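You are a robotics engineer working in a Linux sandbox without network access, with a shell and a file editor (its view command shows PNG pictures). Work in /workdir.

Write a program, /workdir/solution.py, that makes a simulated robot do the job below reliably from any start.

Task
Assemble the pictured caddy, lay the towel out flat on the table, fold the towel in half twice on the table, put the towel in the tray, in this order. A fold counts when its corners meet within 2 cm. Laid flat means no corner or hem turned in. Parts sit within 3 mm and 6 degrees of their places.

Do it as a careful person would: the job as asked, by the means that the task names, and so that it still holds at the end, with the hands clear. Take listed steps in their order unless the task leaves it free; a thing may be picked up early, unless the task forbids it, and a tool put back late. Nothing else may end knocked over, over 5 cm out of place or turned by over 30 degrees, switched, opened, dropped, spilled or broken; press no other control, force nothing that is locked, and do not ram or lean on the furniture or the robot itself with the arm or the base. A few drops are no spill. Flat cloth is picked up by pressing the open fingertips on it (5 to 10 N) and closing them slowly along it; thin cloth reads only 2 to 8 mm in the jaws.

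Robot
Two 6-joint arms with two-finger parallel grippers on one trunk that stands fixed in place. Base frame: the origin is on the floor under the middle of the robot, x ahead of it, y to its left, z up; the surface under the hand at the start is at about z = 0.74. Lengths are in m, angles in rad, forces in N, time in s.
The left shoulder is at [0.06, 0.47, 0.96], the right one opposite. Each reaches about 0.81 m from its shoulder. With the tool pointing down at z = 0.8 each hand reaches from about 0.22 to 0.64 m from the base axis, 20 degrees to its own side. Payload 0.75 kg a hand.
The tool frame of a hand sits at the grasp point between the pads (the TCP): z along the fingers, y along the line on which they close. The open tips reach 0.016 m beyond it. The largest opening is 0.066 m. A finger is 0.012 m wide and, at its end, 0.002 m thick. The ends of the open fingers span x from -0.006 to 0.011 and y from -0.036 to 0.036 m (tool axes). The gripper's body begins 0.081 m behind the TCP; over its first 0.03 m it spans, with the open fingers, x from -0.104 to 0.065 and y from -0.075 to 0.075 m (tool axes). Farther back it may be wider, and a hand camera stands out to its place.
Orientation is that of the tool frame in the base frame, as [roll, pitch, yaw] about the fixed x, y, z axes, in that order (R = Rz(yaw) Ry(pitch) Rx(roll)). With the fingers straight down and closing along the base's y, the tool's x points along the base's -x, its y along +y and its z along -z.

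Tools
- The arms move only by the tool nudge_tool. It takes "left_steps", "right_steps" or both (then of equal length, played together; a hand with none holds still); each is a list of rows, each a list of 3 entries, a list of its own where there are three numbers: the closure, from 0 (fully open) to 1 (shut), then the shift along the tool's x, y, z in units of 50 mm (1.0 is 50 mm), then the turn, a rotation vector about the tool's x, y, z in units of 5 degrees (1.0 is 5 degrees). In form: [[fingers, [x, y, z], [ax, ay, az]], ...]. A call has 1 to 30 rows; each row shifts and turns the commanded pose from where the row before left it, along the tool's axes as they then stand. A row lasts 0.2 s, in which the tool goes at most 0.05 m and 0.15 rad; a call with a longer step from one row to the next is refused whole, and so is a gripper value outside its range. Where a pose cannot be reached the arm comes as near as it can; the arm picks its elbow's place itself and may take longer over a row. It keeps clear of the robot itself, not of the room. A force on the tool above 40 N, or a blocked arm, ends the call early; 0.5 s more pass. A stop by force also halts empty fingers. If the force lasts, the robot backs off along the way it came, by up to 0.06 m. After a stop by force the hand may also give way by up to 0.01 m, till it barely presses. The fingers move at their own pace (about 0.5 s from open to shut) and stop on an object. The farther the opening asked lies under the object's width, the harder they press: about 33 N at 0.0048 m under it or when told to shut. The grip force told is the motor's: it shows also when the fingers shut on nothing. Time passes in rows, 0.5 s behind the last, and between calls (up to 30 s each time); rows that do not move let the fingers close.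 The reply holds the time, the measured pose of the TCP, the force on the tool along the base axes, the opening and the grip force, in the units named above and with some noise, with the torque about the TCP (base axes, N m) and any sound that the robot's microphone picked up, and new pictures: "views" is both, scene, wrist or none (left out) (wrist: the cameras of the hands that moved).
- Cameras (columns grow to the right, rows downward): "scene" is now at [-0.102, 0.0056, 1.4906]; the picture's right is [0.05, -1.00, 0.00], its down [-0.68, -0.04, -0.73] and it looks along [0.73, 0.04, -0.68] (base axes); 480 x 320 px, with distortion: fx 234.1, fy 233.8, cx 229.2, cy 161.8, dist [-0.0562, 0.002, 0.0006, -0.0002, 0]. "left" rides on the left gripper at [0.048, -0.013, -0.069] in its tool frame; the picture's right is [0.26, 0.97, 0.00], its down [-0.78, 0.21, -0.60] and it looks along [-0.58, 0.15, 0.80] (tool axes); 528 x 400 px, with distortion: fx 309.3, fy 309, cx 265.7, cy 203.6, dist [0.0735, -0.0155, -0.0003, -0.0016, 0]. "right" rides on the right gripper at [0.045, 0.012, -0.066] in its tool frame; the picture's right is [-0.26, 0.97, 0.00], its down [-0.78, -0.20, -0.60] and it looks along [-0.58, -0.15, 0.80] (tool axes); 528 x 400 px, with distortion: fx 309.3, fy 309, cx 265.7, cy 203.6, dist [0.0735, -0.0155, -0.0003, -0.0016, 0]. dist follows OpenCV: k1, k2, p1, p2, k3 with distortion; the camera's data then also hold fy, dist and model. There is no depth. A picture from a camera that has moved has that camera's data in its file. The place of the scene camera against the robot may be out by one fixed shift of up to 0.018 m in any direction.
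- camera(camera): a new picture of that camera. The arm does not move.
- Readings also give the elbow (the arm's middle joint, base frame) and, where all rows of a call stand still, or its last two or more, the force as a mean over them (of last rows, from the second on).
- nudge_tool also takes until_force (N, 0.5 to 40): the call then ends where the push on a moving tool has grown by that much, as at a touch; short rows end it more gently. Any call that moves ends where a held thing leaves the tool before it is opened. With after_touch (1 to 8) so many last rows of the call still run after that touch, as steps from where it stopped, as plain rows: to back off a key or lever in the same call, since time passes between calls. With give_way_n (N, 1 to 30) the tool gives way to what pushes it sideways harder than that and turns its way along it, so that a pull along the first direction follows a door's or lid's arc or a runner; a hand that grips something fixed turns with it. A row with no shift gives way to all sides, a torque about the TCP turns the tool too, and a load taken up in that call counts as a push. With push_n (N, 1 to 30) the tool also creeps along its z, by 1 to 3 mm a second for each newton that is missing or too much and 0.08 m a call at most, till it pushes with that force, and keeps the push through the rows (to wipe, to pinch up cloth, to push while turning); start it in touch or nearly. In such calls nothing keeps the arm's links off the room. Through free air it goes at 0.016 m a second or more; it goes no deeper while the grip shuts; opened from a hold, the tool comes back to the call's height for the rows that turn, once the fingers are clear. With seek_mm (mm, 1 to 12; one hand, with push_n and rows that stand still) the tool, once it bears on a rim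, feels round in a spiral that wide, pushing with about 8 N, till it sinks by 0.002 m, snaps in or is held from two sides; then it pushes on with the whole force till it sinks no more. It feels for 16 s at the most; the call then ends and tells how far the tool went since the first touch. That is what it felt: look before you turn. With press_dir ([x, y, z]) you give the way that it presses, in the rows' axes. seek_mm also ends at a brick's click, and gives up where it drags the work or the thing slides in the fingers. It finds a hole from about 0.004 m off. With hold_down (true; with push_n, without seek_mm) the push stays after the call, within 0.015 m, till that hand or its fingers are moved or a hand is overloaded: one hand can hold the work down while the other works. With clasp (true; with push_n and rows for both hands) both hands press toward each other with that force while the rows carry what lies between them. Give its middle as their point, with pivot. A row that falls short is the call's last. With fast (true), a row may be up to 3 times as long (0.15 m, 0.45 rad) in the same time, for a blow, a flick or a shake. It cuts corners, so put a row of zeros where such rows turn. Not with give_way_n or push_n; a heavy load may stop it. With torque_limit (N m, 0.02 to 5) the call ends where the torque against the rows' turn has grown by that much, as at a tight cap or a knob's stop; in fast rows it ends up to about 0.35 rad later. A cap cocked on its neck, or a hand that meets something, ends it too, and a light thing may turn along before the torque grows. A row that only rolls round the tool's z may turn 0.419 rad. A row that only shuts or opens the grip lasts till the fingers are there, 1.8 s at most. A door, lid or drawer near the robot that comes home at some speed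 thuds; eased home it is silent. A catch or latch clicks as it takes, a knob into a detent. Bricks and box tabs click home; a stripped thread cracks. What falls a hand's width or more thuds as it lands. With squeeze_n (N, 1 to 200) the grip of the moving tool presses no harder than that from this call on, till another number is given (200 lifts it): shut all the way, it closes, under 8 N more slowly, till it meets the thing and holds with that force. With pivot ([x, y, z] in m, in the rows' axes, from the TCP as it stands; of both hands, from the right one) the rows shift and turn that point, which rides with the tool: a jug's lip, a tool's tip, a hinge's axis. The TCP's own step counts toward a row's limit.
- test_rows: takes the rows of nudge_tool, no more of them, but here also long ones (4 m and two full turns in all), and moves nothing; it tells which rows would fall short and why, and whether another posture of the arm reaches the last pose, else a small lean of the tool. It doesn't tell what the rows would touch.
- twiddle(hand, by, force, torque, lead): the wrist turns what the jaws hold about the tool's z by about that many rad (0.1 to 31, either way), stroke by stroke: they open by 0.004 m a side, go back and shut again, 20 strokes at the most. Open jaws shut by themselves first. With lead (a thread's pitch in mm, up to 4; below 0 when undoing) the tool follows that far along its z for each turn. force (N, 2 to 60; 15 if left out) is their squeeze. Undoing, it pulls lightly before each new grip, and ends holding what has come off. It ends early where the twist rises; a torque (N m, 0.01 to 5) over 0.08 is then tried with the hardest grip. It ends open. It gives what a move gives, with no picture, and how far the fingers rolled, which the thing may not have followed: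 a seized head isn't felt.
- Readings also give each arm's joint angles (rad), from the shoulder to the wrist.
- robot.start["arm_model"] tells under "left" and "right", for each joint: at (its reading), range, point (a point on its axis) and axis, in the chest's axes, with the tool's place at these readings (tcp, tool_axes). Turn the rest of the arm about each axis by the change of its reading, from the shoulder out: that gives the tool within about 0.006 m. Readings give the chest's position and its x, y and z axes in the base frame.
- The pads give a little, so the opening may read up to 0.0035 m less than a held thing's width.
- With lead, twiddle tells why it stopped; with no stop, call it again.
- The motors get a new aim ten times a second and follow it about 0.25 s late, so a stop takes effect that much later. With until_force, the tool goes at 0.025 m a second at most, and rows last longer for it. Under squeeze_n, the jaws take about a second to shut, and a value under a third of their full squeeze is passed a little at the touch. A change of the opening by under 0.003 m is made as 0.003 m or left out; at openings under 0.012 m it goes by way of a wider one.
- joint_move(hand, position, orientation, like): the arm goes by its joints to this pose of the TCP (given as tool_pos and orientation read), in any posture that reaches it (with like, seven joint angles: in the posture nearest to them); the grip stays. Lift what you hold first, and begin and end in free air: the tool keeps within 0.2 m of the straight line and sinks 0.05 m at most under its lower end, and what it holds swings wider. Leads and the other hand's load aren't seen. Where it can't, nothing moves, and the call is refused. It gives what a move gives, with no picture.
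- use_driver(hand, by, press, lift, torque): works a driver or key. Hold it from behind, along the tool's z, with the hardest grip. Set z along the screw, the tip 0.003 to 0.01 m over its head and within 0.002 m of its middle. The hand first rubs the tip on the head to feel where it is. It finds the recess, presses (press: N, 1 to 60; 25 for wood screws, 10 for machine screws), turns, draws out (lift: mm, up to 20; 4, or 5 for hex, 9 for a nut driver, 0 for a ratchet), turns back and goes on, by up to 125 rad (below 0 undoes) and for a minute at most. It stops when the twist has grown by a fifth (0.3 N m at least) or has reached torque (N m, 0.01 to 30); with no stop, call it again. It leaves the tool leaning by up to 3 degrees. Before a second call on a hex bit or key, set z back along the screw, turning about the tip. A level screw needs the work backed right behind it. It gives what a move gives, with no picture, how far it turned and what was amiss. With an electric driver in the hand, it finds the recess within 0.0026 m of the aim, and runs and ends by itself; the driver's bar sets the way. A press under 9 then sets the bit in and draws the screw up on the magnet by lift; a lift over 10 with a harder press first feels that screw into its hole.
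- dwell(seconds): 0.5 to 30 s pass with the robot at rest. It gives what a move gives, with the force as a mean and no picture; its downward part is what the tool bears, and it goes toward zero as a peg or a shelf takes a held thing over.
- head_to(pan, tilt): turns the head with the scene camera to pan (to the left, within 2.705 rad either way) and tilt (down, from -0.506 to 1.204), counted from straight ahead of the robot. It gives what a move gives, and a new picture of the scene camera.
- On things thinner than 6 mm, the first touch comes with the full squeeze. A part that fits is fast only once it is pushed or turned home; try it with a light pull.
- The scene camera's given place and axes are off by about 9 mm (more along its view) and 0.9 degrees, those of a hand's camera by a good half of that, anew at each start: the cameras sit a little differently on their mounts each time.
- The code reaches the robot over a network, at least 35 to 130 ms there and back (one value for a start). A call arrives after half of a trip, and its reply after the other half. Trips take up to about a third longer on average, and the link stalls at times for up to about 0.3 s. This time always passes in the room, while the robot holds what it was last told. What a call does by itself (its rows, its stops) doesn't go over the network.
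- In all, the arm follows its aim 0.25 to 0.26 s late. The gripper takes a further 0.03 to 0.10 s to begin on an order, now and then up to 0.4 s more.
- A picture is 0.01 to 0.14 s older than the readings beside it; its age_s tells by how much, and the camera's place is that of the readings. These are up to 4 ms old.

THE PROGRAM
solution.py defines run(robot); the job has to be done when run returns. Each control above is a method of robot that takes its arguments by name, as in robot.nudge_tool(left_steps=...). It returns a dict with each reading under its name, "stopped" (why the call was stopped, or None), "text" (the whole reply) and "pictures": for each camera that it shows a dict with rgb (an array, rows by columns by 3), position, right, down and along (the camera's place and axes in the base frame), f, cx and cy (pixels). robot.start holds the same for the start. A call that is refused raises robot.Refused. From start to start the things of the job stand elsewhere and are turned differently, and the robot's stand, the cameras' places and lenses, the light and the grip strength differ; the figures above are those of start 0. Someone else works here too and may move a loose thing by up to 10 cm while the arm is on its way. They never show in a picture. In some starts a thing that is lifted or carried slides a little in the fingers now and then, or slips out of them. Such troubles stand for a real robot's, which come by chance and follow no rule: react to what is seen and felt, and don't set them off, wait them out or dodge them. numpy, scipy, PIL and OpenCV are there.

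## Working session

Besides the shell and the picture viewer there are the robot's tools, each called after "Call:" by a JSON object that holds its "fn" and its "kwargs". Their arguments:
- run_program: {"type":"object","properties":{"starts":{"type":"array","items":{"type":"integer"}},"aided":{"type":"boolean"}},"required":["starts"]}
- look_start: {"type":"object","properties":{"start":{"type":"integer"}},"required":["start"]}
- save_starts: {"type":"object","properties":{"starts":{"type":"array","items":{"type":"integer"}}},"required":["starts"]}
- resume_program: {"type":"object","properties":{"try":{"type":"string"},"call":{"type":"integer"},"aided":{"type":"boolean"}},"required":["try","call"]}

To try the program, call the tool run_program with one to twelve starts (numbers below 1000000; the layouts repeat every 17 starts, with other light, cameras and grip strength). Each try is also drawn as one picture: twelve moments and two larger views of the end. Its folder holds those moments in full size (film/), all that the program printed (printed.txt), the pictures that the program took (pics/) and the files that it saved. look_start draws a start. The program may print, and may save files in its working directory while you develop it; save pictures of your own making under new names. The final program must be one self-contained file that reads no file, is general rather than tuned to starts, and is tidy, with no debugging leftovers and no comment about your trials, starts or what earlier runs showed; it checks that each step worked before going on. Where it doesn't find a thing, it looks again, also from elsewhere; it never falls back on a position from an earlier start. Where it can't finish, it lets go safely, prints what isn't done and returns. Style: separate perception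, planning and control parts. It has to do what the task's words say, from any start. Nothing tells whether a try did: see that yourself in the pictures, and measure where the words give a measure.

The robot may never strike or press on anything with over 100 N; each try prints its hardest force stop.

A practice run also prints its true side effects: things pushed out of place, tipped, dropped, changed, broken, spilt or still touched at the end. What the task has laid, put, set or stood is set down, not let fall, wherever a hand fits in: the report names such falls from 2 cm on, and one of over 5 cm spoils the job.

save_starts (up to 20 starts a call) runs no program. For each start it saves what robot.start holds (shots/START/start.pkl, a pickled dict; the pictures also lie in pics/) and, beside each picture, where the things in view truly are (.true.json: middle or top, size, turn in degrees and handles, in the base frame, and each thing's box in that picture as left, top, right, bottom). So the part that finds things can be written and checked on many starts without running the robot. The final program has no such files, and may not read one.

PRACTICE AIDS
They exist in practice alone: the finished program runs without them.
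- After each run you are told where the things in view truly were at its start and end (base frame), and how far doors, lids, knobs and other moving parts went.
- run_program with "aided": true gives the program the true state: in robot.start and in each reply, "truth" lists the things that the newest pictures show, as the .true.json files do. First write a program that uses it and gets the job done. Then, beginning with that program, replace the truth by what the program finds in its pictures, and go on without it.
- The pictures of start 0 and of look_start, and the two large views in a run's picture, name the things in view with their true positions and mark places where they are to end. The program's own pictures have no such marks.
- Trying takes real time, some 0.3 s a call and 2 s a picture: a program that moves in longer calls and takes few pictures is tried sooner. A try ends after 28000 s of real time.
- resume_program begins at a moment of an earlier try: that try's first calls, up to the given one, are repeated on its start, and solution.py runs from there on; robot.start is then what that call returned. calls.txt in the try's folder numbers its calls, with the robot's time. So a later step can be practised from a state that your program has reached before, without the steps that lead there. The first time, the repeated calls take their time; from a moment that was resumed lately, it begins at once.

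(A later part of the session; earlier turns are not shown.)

```bash
cd /workdir; ls; wc -l src/*
```

```text
dev
pics
runs
shots
solution.py
src
start0
view
    26 src/00_head.py
   170 src/10_geometry.py
   418 src/20_fit.py
   146 src/22_things.py
   134 src/23_parts.py
   235 src/24_cloth.py
   162 src/30_planning.py
    31 src/32_lane.py
   148 src/34_grasps.py
   252 src/40_control.py
   123 src/42_cloth.py
    91 src/50_task.py
   261 src/52_caddy.py
   478 src/54_towel.py
  2675 total
```

```bash
cd /workdir; cat src/54_towel.py
```

```text
# ======================================================================================
# The task: the towel
# ======================================================================================

ROUNDS = 30
INSET = 0.017  # how far from its end a hem is pinched
HANG = 0.3     # how far the towel hangs down from a long hem

# The yaws of the left and the right hand on a hem, by the way that their cameras face. A hand is
# slimmer on its camera's side: it can lean farther that way, and come nearer to the other hand.
OUTWARD, RIGHTWARD, LEFTWARD = (-np.pi / 2, np.pi / 2), (np.pi / 2, np.pi / 2), (-np.pi / 2, -np.pi / 2)


def apart(span, facing):
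    """How far each hand leans away from the other if their fingers are this near to each other."""
    lean = float(np.clip(10 * (0.195 - span), 0, 0.55))
    return lean * (facing == LEFTWARD), lean * (facing == RIGHTWARD)


def report(failure):
    print("trying again:", failure)


class TowelHands:
    """The ways in which the two hands look at the towel, take it, carry it and let it go."""

    def __init__(self, place):
        self.place, self.rig = place, place.rig
        self.arms = self.left, self.right = place.rig.left, place.rig.right
        self.lane = Lane(place.near_edge, place.left_edge, place.tray)
        self.facing = OUTWARD

    @property
    def span(self):
        return length(self.left.tips - self.right.tips)

    def outline(self):
        return Outline([self.rig.look()], self.lane.chart, self.place)

    def survey(self):
        """Takes the arms out of the way and looks at the towel and the tray."""
        self.place.rest(*self.arms)
        view = self.rig.look()
        self.place.follow_tray(view)
        self.lane = Lane(self.place.near_edge, self.place.left_edge, self.place.tray)
        return Outline([view], self.lane.chart, self.place)

    def close_up(self, view, place):
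        return Outline([view], Chart(place - 0.12, place + 0.12, 0.001), self.place)

    def look_closely(self, poses):
        """Outlines that some hands see from just behind their poses."""
        motions = [arm.plan().swing(backed_off(arm.model, tool, 0.12), 0.25, opening=OPENING) for arm, tool in poses.items()]
        return [self.close_up(view, fingertips(tool)) for view, tool in zip(self.rig.play(*motions, look=True), poses.values())]

    def edge_pinch(self, arm, outline, inner, axis, widest, bite, **limits):
        """The pose for a bite at the cloth's edge, on a line through `inner`."""
        options = []
        for cost, way in swerves(axis, widest):
            fingers = outline.border(inner, way) + np.outer([bite.outer, bite.outer + bite.opening], heading(way)[:2])
            if self.place.bare(fingers, 0.018).all():
                options.append((cost, fingers.mean(0), way))
        return pinch_pose(arm.model, options, TABLE + 0.0007, bite.tilt, bite.sweep, **limits)

    def tip_pinch(self, arm, tip, outline, bite=PLEAT):
        return self.edge_pinch(arm, outline, tip.inside(0.024), tip.inward, 1.5, bite)

    def take_tip(self, arm, tip, outline):
        """Pinches up a tip of the towel."""
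        for bite in (PLEAT, PLEAT, DEEP_PLEAT):
            outline, = self.look_closely({arm: self.tip_pinch(arm, tip, outline)})
            tip = outline.tip_toward(tip.inward + np.pi, tip.place, 0.05)
            pinch(self.rig, {arm: self.tip_pinch(arm, tip, outline, bite)}, bite)
            if arm.holds:
                return
        raise Failure("a tip of the towel could not be pinched up")

    def side_pinch(self, arm, outline, corners, bite):
        """The pose for a bite at this arm's end of the side between a left and a right corner."""
        index, yaw = self.arms.index(arm), bearing(corners[0] - corners[1]) - np.pi / 2
        inset = INSET + 0.008 * (bite.sweep > 0 and arm is self.right)
        inner = corners[index] + INSET * heading(yaw)[:2] + inset * unit(corners[1 - index] - corners[index])
        lean = apart(length(corners[0] - corners[1]) - 2 * INSET, self.facing)[index]
        return self.edge_pinch(arm, outline, inner, yaw, 0.6, bite, like=yaw + self.facing[index], least_lean=lean or -0.75)

    def slide_corner(self, arm, corner):
        """Slides the near corner that an arm cannot take toward a place where it can."""
        ahead, across = self.lane.local(corner)
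        widest, inward = (self.lane.width - 0.035, -0.035) if arm is self.left else (max(across - 0.03, 0.0), 0.035)
        shift = np.clip([np.clip(ahead, 0.045, 0.07) - ahead, np.clip(across, 0.0, widest) - across], -0.07, 0.07)
        path = [self.lane.at(*([ahead + 0.035, across + inward] + share * shift), 0.003) for share in np.linspace(0, 1, 5)]
        drag(self.rig, {self.left: path}, {self.left: pointing_down(-0.6)})

    def near_side(self, outline, bite):
        """The near corners of the towel, once both can be taken, and the outline that shows them."""
        for _ in range(4):
            corners = Hem(outline, self.lane.yaw).corners
            awkward = [(arm, corner) for arm, corner in zip(self.arms, corners)
                       if self.lane.local(corner)[0] < 0.014 or not feasible(self.side_pinch, arm, outline, corners, bite)]
            if not awkward:
                return corners, outline
            self.slide_corner(*awkward[0])
            outline = self.survey()
        raise Failure("the towel's near side did not come within reach")

    def take_side(self, outline, bites, facing=OUTWARD):
        """Pinches up the near side of the towel at both its corners, trying the bites in turn.
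        Returns where the corners lay, and how much cloth each hand has taken."""
        self.facing, taken = facing, np.zeros(2)
        corners, outline = self.near_side(outline, bites[0])
        outlines, yaw = dict.fromkeys(self.arms, outline), bearing(corners[0] - corners[1]) - np.pi / 2
        for bite in bites:
            arms = [arm for arm in self.arms if not arm.holds]
            outlines.update(zip(arms, self.look_closely({arm: self.side_pinch(arm, outlines[arm], corners, bite) for arm in arms})))
            for index in map(self.arms.index, arms):
                corners[index] = outlines[self.arms[index]].corner(corners[index], yaw + np.pi, yaw + np.pi * (0.5 - index))
                taken[index] = bite.outer + bite.opening
            pinch(self.rig, {arm: self.side_pinch(arm, outlines[arm], corners, bite) for arm in arms}, bite)
            missed = [arm for arm in self.arms if arm.width < bite.thinnest]
            if not missed:
                return corners, taken
            smooth_out(self.rig, missed, -heading(yaw), TABLE + 0.002)
        raise Failure("a side of the towel could not be pinched up")

    def along(self, stations, middle, span):
        """Places for both hands at stations (ahead, height) of the lane."""
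        return [[self.lane.at(ahead, middle + side * span / 2, height) for side in (1, -1)] for ahead, height in stations]

    def landing(self, pair):
        """The rotations with which the hands set a side down on a pair of places, with level fingertips."""
        yaws, rotations = bearing(pair[0] - pair[1]) - np.pi / 2 + np.array(self.facing), {}
        for arm, place, yaw, lean in zip(self.arms, pair, yaws, apart(self.span, self.facing)):
            ways = [(cost, place, way) for cost, way in swerves(yaw + np.pi / 2, 0.7)]
            rotations[arm] = pinch_pose(arm.model, ways, place[2], like=yaw, least_lean=lean or -0.75)[:3, :3]
        return rotations

    def carry_both(self, pairs, speed=0.15, first=None, last=None, **options):
        """Carries a side of the towel through pairs of places for the left and the right hand. The
        hands' rotations at the first and the last of them may be given."""
        routes, rotations = dict(zip(self.arms, zip(*pairs))), {}
        for arm, facing, lean in zip(self.arms, self.facing, apart(self.span, self.facing)):
            yaws = [bearing(a - b) - np.pi / 2 + facing for a, b in pairs]
            rotations[arm] = [pointing_down(yaw, lean, yaw) for yaw in yaws]
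            for index, given in ((0, first), (-1, last)):
                if given:
                    rotations[arm][index] = given[arm]
        return carry(self.rig, routes, speed, rotations, **options)

    def farthest(self, across, height):
        """How far ahead in the lane the right hand gets."""
        rotation = pointing_down(self.lane.yaw + np.pi / 2)
        for ahead in np.arange(0.34, 0.1, -0.005):
            joints = reaching(self.right.model, self.lane.at(ahead, across, height), rotation)
            if joints is not None and stretch(joints) < 0.593:
                return ahead
        return 0.1

    def lay_down(self, arm):
        """Trails what hangs from one hand onto the lane, so that its tail lies near the robot."""
        stations = ((0.07, 0.2, 0.47), (0.36, 0.26, 0.03)) if arm is self.left else ((0.06, 0.03, 0.55), (0.08, 0.09, 0.05))
        carry(self.rig, {arm: [point(arm.tips, TABLE + stations[0][2])] + [self.lane.at(*station) for station in stations]})
        release(self.rig, [arm], OPENING)

    def withdraw(self, arms):
        """Opens some hands where they are and takes them away."""
        for arm in arms:
            with contextlib.suppress(Failure):
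                release(self.rig, [arm], OPENING)
        with contextlib.suppress(Failure):
            self.place.rest(*arms)

    def let_go(self):
        """Lowers whatever the hands hold onto the free table and takes them away."""
        aloft = [arm for arm in self.arms if arm.holds and arm.tips[2] > TABLE + 0.05]
        self.withdraw([arm for arm in self.arms if arm not in aloft and (arm.opening < OPENING or arm.tips[2] < TABLE + 0.1)])
        with contextlib.suppress(Failure):
            if len(aloft) == 2:
                self.carry_both(self.along([(0.08, 0.36), (0.2, 0.04)], min(self.span / 2 + 0.02, 0.22), min(self.span, 0.4)))
            elif aloft:
                self.lay_down(aloft[0])
        self.withdraw([arm for arm in aloft if arm.opening < OPENING])


class Spreading(TowelHands):
    """Takes the towel from a heap to lying flat, with a long hem near the robot."""

    def fetch(self, outline):
        """Pinches the towel up wherever a hand gets at it, and lays it down in the lane."""
        places = outline.chart.xy[shrunk(outline.mask, 9)][::20]
        places = places[self.place.bare(places, 0.04) | self.place.in_tray(places, 0.04)]
        for arm in self.arms:
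            for place in sorted(places, key=lambda place: length(place - arm.model.shoulder[:2, 3]))[:12]:
                ways = [(0, place, way) for way in (0, np.pi / 2)]
                if feasible(pinch_pose, arm.model, ways, level := TABLE + 0.001 + 0.004 * self.place.in_tray(place)):
                    tool = pinch_pose(arm.model, ways, level)
                    self.rig.play(arm.plan().goto(shifted(tool, 0.04 * UP)))
                    pinch(self.rig, {arm: tool}, DEEP_PLEAT)
                    return self.lay_down(arm)
        raise Failure("the towel is out of reach")

    def free_corner(self, outline):
        """The tip that looks most like a corner of the towel, and the outline that shows it. If
        the towel is spread out, its near corners are the ones to trust."""
        middle, views = point(outline.contour.mean(0), TABLE), [self.rig.look()]
        with contextlib.suppress(Failure):
            views += self.place.survey(self.left, [middle], middle + [-0.1, -0.05, 0.36], middle + [0.03, 0.08, 0.42], 2)
        outline, spread = Outline(views, self.lane.chart, self.place), outline.area > 0.55 * TOWEL_LENGTH * TOWEL_WIDTH
        tips = sorted(outline.tips(0.04, 2.6), key=lambda tip: abs(tip.angle - np.pi / 2) + 150 * tip.roughness
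                      - 15 * length(tip.place - middle[:2]) + 6 * spread * tip.place[0])
        for tip in tips:
            if feasible(self.tip_pinch, self.left, tip, outline):
                return tip, outline
        raise Failure("the towel shows no tip to take it by")

    def trail(self):
        """Hangs the towel from the left hand and trails it over the table, till its tail lies where
        the right hand can take it. Returns the tail and the outline that shows it, or None if the
        towel hangs too short for the hand to hold a corner."""
        arm, lane, way = self.left, self.lane, heading(0.25)
        start, run = lane.at(0.01, 0.04), 0.34
        rotation = pointing_down(bearing(way) - np.pi / 2)
        for _ in range(4):
            carry(self.rig, {arm: [arm.tips + 0.12 * UP]}, 0.2, {arm: [arm.tool[:3, :3]]})
            self.rig.play(arm.plan().swing(arm.plan().reach(lane.at(0.1, 0.2, 0.58), rotation), 0.25).wait(2))
            carry(self.rig, {arm: [start + 0.58 * UP]}, 0.12, {arm: [rotation]})
            carry(self.rig, {arm: [start + ahead * way + height * UP for ahead, height in ((0.04, 0.54), (0.19, 0.42), (run, 0.35))]})
            outline = self.outline()
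            tail = outline.tip_toward(bearing(-way))
            if length(tail.place - arm.tips[:2]) < 0.205:
                return None
            if feasible(self.tip_pinch, self.right, tail, outline):
                return tail, outline
            miss = [0.08, 0.05] - lane.local(tail.place)
            start, run = start + np.clip(miss[1], -0.04, 0.06) * heading(lane.yaw + np.pi / 2), run + np.clip(miss[0], -0.04, 0.06)
        raise Failure("the towel's tail did not come within reach")

    def take_diagonal(self, tip, outline):
        """Takes one corner with the left hand and the opposite one with the right. The lowest
        point of a hanging towel is always a corner."""
        for _ in range(3):
            self.take_tip(self.left, tip, outline)
            if tail := self.trail():
                return self.take_tip(self.right, *tail)
            self.lay_down(self.left)
            outline = self.survey()
            tip = outline.tip_toward(self.lane.yaw + np.pi)
        raise Failure("no corner of the towel was caught")

    def lay_diagonal(self, middle):
        """Lays the towel down doubled along its diagonal, so that its other two corners lie out as
        peaks. Returns the outline."""
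        span, height = 0.48, 0.09
        far = min(0.28, self.farthest(middle - span / 2, height) - 0.03)
        self.carry_both(self.along([(0.12, 0.3), (0.0, 0.31), (0.1, 0.25), (far - 0.07, 0.17), (far, height)], middle, span))
        outline = self.outline()
        lack = 0.035 - self.lane.local(outline.tip_toward(self.lane.yaw + np.pi).place)[0]
        if lack > 0.01:
            self.carry_both(self.along([(far, height + 1.3 * lack), (far, height)], middle, span))
            outline = self.outline()
        return outline

    def upper_peak(self, outline):
        """Of the peaks of the doubled towel, the one that no cloth lies on."""
        hands = self.lane.local((self.left.tips + self.right.tips) / 2)
        peaks = [tip for tip in outline.tips(0.07, 2.2) if np.cos(tip.inward - self.lane.yaw) > 0.4
                 and self.lane.local(tip.place)[0] < hands[0] - 0.07 and abs(self.lane.local(tip.place)[1] - hands[1]) < 0.21]
        peaks = sorted(sorted(peaks, key=lambda tip: tip.place[0])[:2], key=lambda tip: -tip.place[1])
        if not peaks:
            raise Failure("the towel did not open along its diagonal")
        return peaks[0 if len(peaks) == 1 or uppermost_peak(outline, *peaks) else 1]

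    def take_long_hem(self):
        """From the diagonal to a long hem: the hand that is nearer to the upper peak lets go and takes that."""
        self.facing = OUTWARD
        self.carry_both([[self.lane.at(0.2, 0.33, 0.4), self.lane.at(0.06, -0.01, 0.26)]], 0.2)
        middle = np.clip(0.25 - self.lane.frame[1, 3], 0.15, 0.2)
        for shift in (0.0, 0.04):
            outline = self.lay_diagonal(middle - shift)
            hem = Hem(outline, self.lane.yaw)
            if hem.length > 0.42 and self.lane.local(hem.corners.mean(0))[0] < 0.13:
                return
            peak = self.upper_peak(outline)
            arm = min(self.arms, key=lambda arm: length(arm.tips[:2] - peak.place))
            if feasible(self.tip_pinch, arm, peak, outline):
                ahead, across = self.lane.local(arm.tips)
                carry(self.rig, {arm: [self.lane.at(ahead - 0.04, np.clip(across, 0.0, 0.41), 0.03)]})
                release(self.rig, [arm])
                return self.take_tip(arm, peak, outline)
        raise Failure("the towel's upper peak did not come within reach")

    def hang(self):
        """Lifts the towel by the hem that is held and parts the hands till that is taut. Returns
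        the span at which to carry it."""
        span = min(self.span, TOWEL_LENGTH - 2 * INSET - 0.01)
        above = self.along([(0.12, HANG + 0.04)], TOWEL_LENGTH / 2, span)[0]
        lifted = [point(arm.tips + 0.3 * (place - arm.tips), TABLE + 0.16) for arm, place in zip(self.arms, above)]
        self.carry_both([lifted, above], 0.2)
        widest = self.lane.at(0.12, TOWEL_LENGTH / 2 - span / 2 + TOWEL_LENGTH - 0.025, HANG + 0.04)
        with contextlib.suppress(Stopped):
            carry(self.rig, {self.left: [widest]}, 0.025, {self.left: [self.left.tool[:3, :3]]}, until_force=12)
        return max(span, min(self.span - 0.005, TOWEL_LENGTH - 2 * INSET - 0.002))

    def swing_out(self, span, start, way, then):
        """Swings the hanging towel from a station by some way, lands its free hem beyond that and
        goes back to another station."""
        end, height = start + way, HANG + 0.035
        self.carry_both(self.along([(start, height)], TOWEL_LENGTH / 2, span), 0.12)
        stations = [(start, height), (end, height), (end, height - 0.01), (end - 0.2 * way, height - 0.07), then]
        self.carry_both(self.along(stations, TOWEL_LENGTH / 2, span), rows=(4, 2, 1, 1, 3), fast=True)

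    def turn_hem_in(self, span):
        """Lays the hanging towel down so that its free hem lies near the robot."""
        middle = TOWEL_LENGTH / 2
        far = min(0.26, self.farthest(middle - span / 2, 0.05))
        if SWING_IN:
            self.swing_out(span, min(0.3, self.farthest(middle - span / 2, HANG + 0.035)), -0.15, (far - 0.01, 0.14))
            self.carry_both(self.along([(far, 0.14), (far, 0.05)], middle, span))
        else:
            self.carry_both(self.along([(0.04, HANG + 0.06)], middle, span), 0.2)
            self.carry_both(self.along([(0.05, HANG + 0.01), (0.13, 0.25), (far, 0.14), (far, 0.05)], middle, span))
        release(self.rig, self.arms)

    def fling_flat(self, span):
        """Lands the free hem of the hanging towel far away and draws the towel flat toward the robot."""
        middle = TOWEL_LENGTH / 2
        self.swing_out(span, min(0.33, self.farthest(middle - span / 2, HANG + 0.035)) - 0.19, 0.19, (0.2, 0.15))
        pairs = self.along([(0.095, 0.035), (0.07, 0.005)], middle, span)
        self.carry_both(pairs, 0.12, last=self.landing(pairs[-1]))
        smooth_out(self.rig, self.arms, -heading(self.lane.yaw), TABLE + 0.001)

    def lay_flat(self, anew=False):
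        """Works on the towel till it lies flat; returns its outline. A fling smooths all but the hem
        that is held, so a faulty near hem is first turned away from the robot."""
        moves, mishaps = [], 0
        for _ in range(ROUNDS):
            try:
                outline = self.survey()
                if Sheet(outline).flat:
                    return outline
                hem = Hem(outline, self.lane.yaw)
                spread = outline.area > (0.33 if hem.neat else 0.45) * TOWEL_LENGTH * TOWEL_WIDTH and 0.36 < hem.length < 0.51
                if mishaps % 4 == 3 or self.place.in_tray(outline.contour).mean() > 0.3:
                    self.fetch(outline)
                elif anew or not spread or mishaps > 1 or moves.count("turn") == 3 or len(moves) == 7:
                    anew, moves = False, []
                    self.take_diagonal(*self.free_corner(outline))
                    self.take_long_hem()
                    self.turn_hem_in(self.hang())
                else:
                    moves.append("fling" if hem.neat and moves[-2:] != ["fling"] * 2 else "turn")
                    self.take_side(outline, (PLEAT, PLEAT, DEEP_PLEAT))
                    self.fling_flat(self.hang()) if moves[-1] == "fling" else self.turn_hem_in(self.hang())
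                mishaps = 0
            except Failure as failure:
                report(failure)
                self.let_go()
                mishaps += 1
        raise Failure("the towel could not be laid flat")


SWING_IN = True
FIRST_BITE = ONE_EDGE


class Folding(TowelHands):
    """Folds the flat towel twice and puts it in the tray."""

    def fold(self, outline, half, bites, facing, level):
        """Lays the near side on the far one. Lifting the near side first draws the far one to where
        the right hand reaches it."""
        corners, taken = self.take_side(outline, bites, facing)
        tips, width = np.array([arm.tips[:2] for arm in self.arms]), length(corners[0] - corners[1])
        insets = (tips - corners) @ unit(corners[0] - corners[1])
        middle, span = self.lane.local(tips.mean(0))[1], self.span - 0.002
        far = min(0.035 + half, self.farthest(middle - span / 2 + 0.01, 0.007))
        hands, lift = far - half - 0.02, 1.4 * half - taken.mean()
        self.carry_both(self.along([(hands, 0.4 * lift)], middle, span))
        for _ in range(4):
            self.carry_both(self.along([(hands, lift), (hands, half - 0.04)], middle, span))
            views = [self.rig.look()]
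            self.carry_both(self.along([(far - 0.12, 0.075)], middle, span), 0.12)
            guesses = np.array(self.along([(far, 0)], middle, width)[0])[:, :2]
            goals = Outline(views + [self.rig.look()], self.lane.chart, self.place).far_corners(guesses, self.lane.yaw)
            across = unit(goals[0] - goals[1])
            ahead = np.array([across[1], -across[0]])
            goals += np.outer(insets, across) - np.outer(taken, ahead)
            pairs = [[point(goal - back * ahead, level + height) for goal in goals] for back, height in ((0.025, 0.03), (0.0, 0.005))]
            if feasible(self.landing, pairs[-1]) and feasible(self.landing, np.add(pairs[-1], point(0.6 * WIPE * ahead, 0))):
                self.carry_both(pairs, 0.1, last=self.landing(pairs[-1]))
                return smooth_out(self.rig, self.arms, point(ahead, 0), level)
            lift, middle = lift + 0.02, max(middle - 0.015, width / 2 - 0.015)
        raise Failure("the towel's far side did not come within reach")

    def fold_sheet(self, sheet):
        self.fold(sheet.outline, TOWEL_WIDTH / 2, (FIRST_BITE, FIRST_BITE, PLEAT), OUTWARD, TABLE + 0.002)

    def fold_strip(self, sheet):
        self.fold(sheet.outline, TOWEL_LENGTH / 2, [TWO_EDGES] * 3, RIGHTWARD, TABLE + 0.005)

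    def turn_round(self, sheet, spots, goal, rotations, beyond=0.0):
        """Turns the towel on the table clockwise by a quarter turn, with the hands pressed on two
        spots of it (counted from its middle). The right hand goes straight to its goal."""
        start = point(sheet.corners.mean(0), TABLE) + rot_z(sheet.yaw) @ point(spots[1], 0)
        shares = np.linspace(0, 1, 25)
        rights = [start + share * (goal - start) + 0.004 * UP for share in shares]
        yaws = sheet.yaw + shares * (self.lane.yaw - np.pi / 2 - beyond - sheet.yaw)
        levers = [rot_z(yaw) @ point(np.subtract(*spots), 0) for yaw in yaws]
        drag(self.rig, {self.left: np.add(rights, levers), self.right: rights}, dict(zip(self.arms, rotations)))

    def turn_strip(self, sheet):
        """Turns the once folded towel lengthwise. It ends as far ahead as the left hand can take
        its far end, and as far left as the right hand can fold it."""
        border = next((across for across in np.arange(0.16, 0.0, -0.01) if self.farthest(across + 0.03, 0.007) > 0.255), 0.0)
        spots, rotation = ([-0.015, 0.185], [0.035, -0.19]), pointing_down(-0.6)
        for ahead in np.arange(0.095, 0.04, -0.005):
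            goal = self.lane.at(ahead, border + 0.047)
            joints = reaching(self.left.model, goal + rot_z(self.lane.yaw - np.pi / 2) @ point(np.subtract(*spots), 0), rotation)
            if joints is not None and stretch(joints) < 0.596:
                break
        self.turn_round(sheet, spots, goal, (rotation, pointing_down(1.3)))

    def turn_packet(self, sheet):
        """Turns the twice folded towel so that its open long side lies near the robot."""
        self.turn_round(sheet, ([-0.08, 0.055], [0.045, -0.055]), self.lane.at(0.075, 0.1),
                        (pointing_down(1.3), pointing_down(1.3, 0.5, 1.3)), 0.08)

    def put_in_tray(self, sheet):
        """Lifts the folded towel by its open long side, turns it along the tray, swings its closed
        side over to the tray's right wall and lays it down from there."""
        self.take_side(sheet.outline, [FOUR_EDGES] * 3, LEFTWARD)
        tray, span, height = self.place.tray.pose(), self.span - 0.002, TOWEL_WIDTH / 2 + 0.03
        ahead, middle = self.lane.local((self.left.tips + self.right.tips) / 2)
        self.carry_both(self.along([(ahead + 0.025, 0.07), (ahead + 0.08, height)], middle, span), 0.1)

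        def over(y, z):
            """Places over the tray, as near to these as both hands get."""
            pairs = ([apply(tray, [side * span / 2 - 0.012, each, z]) for side in (-1, 1)] for each in np.arange(y, y + 0.12, 0.005))
            if (pair := next(filter(self.within_reach, pairs), None)) is None:
                raise Failure("the tray is out of reach")
            return np.array(pair)

        far = over(-0.05, height)
        start = far + 0.13 * tray[:3, 1]
        self.carry_both(wheeling([arm.tips for arm in self.arms], start))
        leaning = {arm: arm.model.tool(arm.plan().reach(place, pointing_down(self.place.tray.yaw)))[:3, :3]
                   for arm, place in zip(self.arms, (start + far) / 2)}
        self.carry_both([start], first=leaning)
        self.carry_both([start, far, over(-0.05, height - 0.065), over(0.02, 0.06)], rows=(3, 1, 1, 2), fast=True, first=leaning)
        self.carry_both([over(0.045, 0.03), over(0.06, 0.012)], 0.1)
        smooth_out(self.rig, self.arms, tray[:3, 1], TABLE + 0.009)

    def within_reach(self, pair):
        yaw = bearing(pair[0] - pair[1]) - np.pi / 2
        postures = [reaching(arm.model, place, pointing_down(yaw + facing)) for arm, place, facing in zip(self.arms, pair, self.facing)]
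        return all(joints is not None and stretch(joints) < 0.59 and joints[4] > 0.3 for joints in postures)

    def advance(self, sheet, step, size):
        """Makes a step till the towel lies with a new size, as long as it keeps its old one otherwise."""
        for _ in range(3):
            try:
                step(sheet)
            except Failure as failure:
                report(failure)
                self.let_go()
            before, sheet = sheet, Sheet(self.survey())
            if sheet.measures(*size):
                return sheet
            if not sheet.measures(*before.sides[:2]):
                break
        raise Failure("the towel does not lie as it should")

    def fold_twice(self, outline):
        """Returns the sheet of the folded towel, which lies ready to be lifted."""
        sheet, long, short = Sheet(outline), TOWEL_LENGTH, TOWEL_WIDTH / 2
        for step, size in ((self.fold_sheet, (long, short)), (self.turn_strip, (short, long)),
                           (self.fold_strip, (short, long / 2)), (self.turn_packet, (long / 2, short))):
            sheet = self.advance(sheet, step, size)
        return sheet
```

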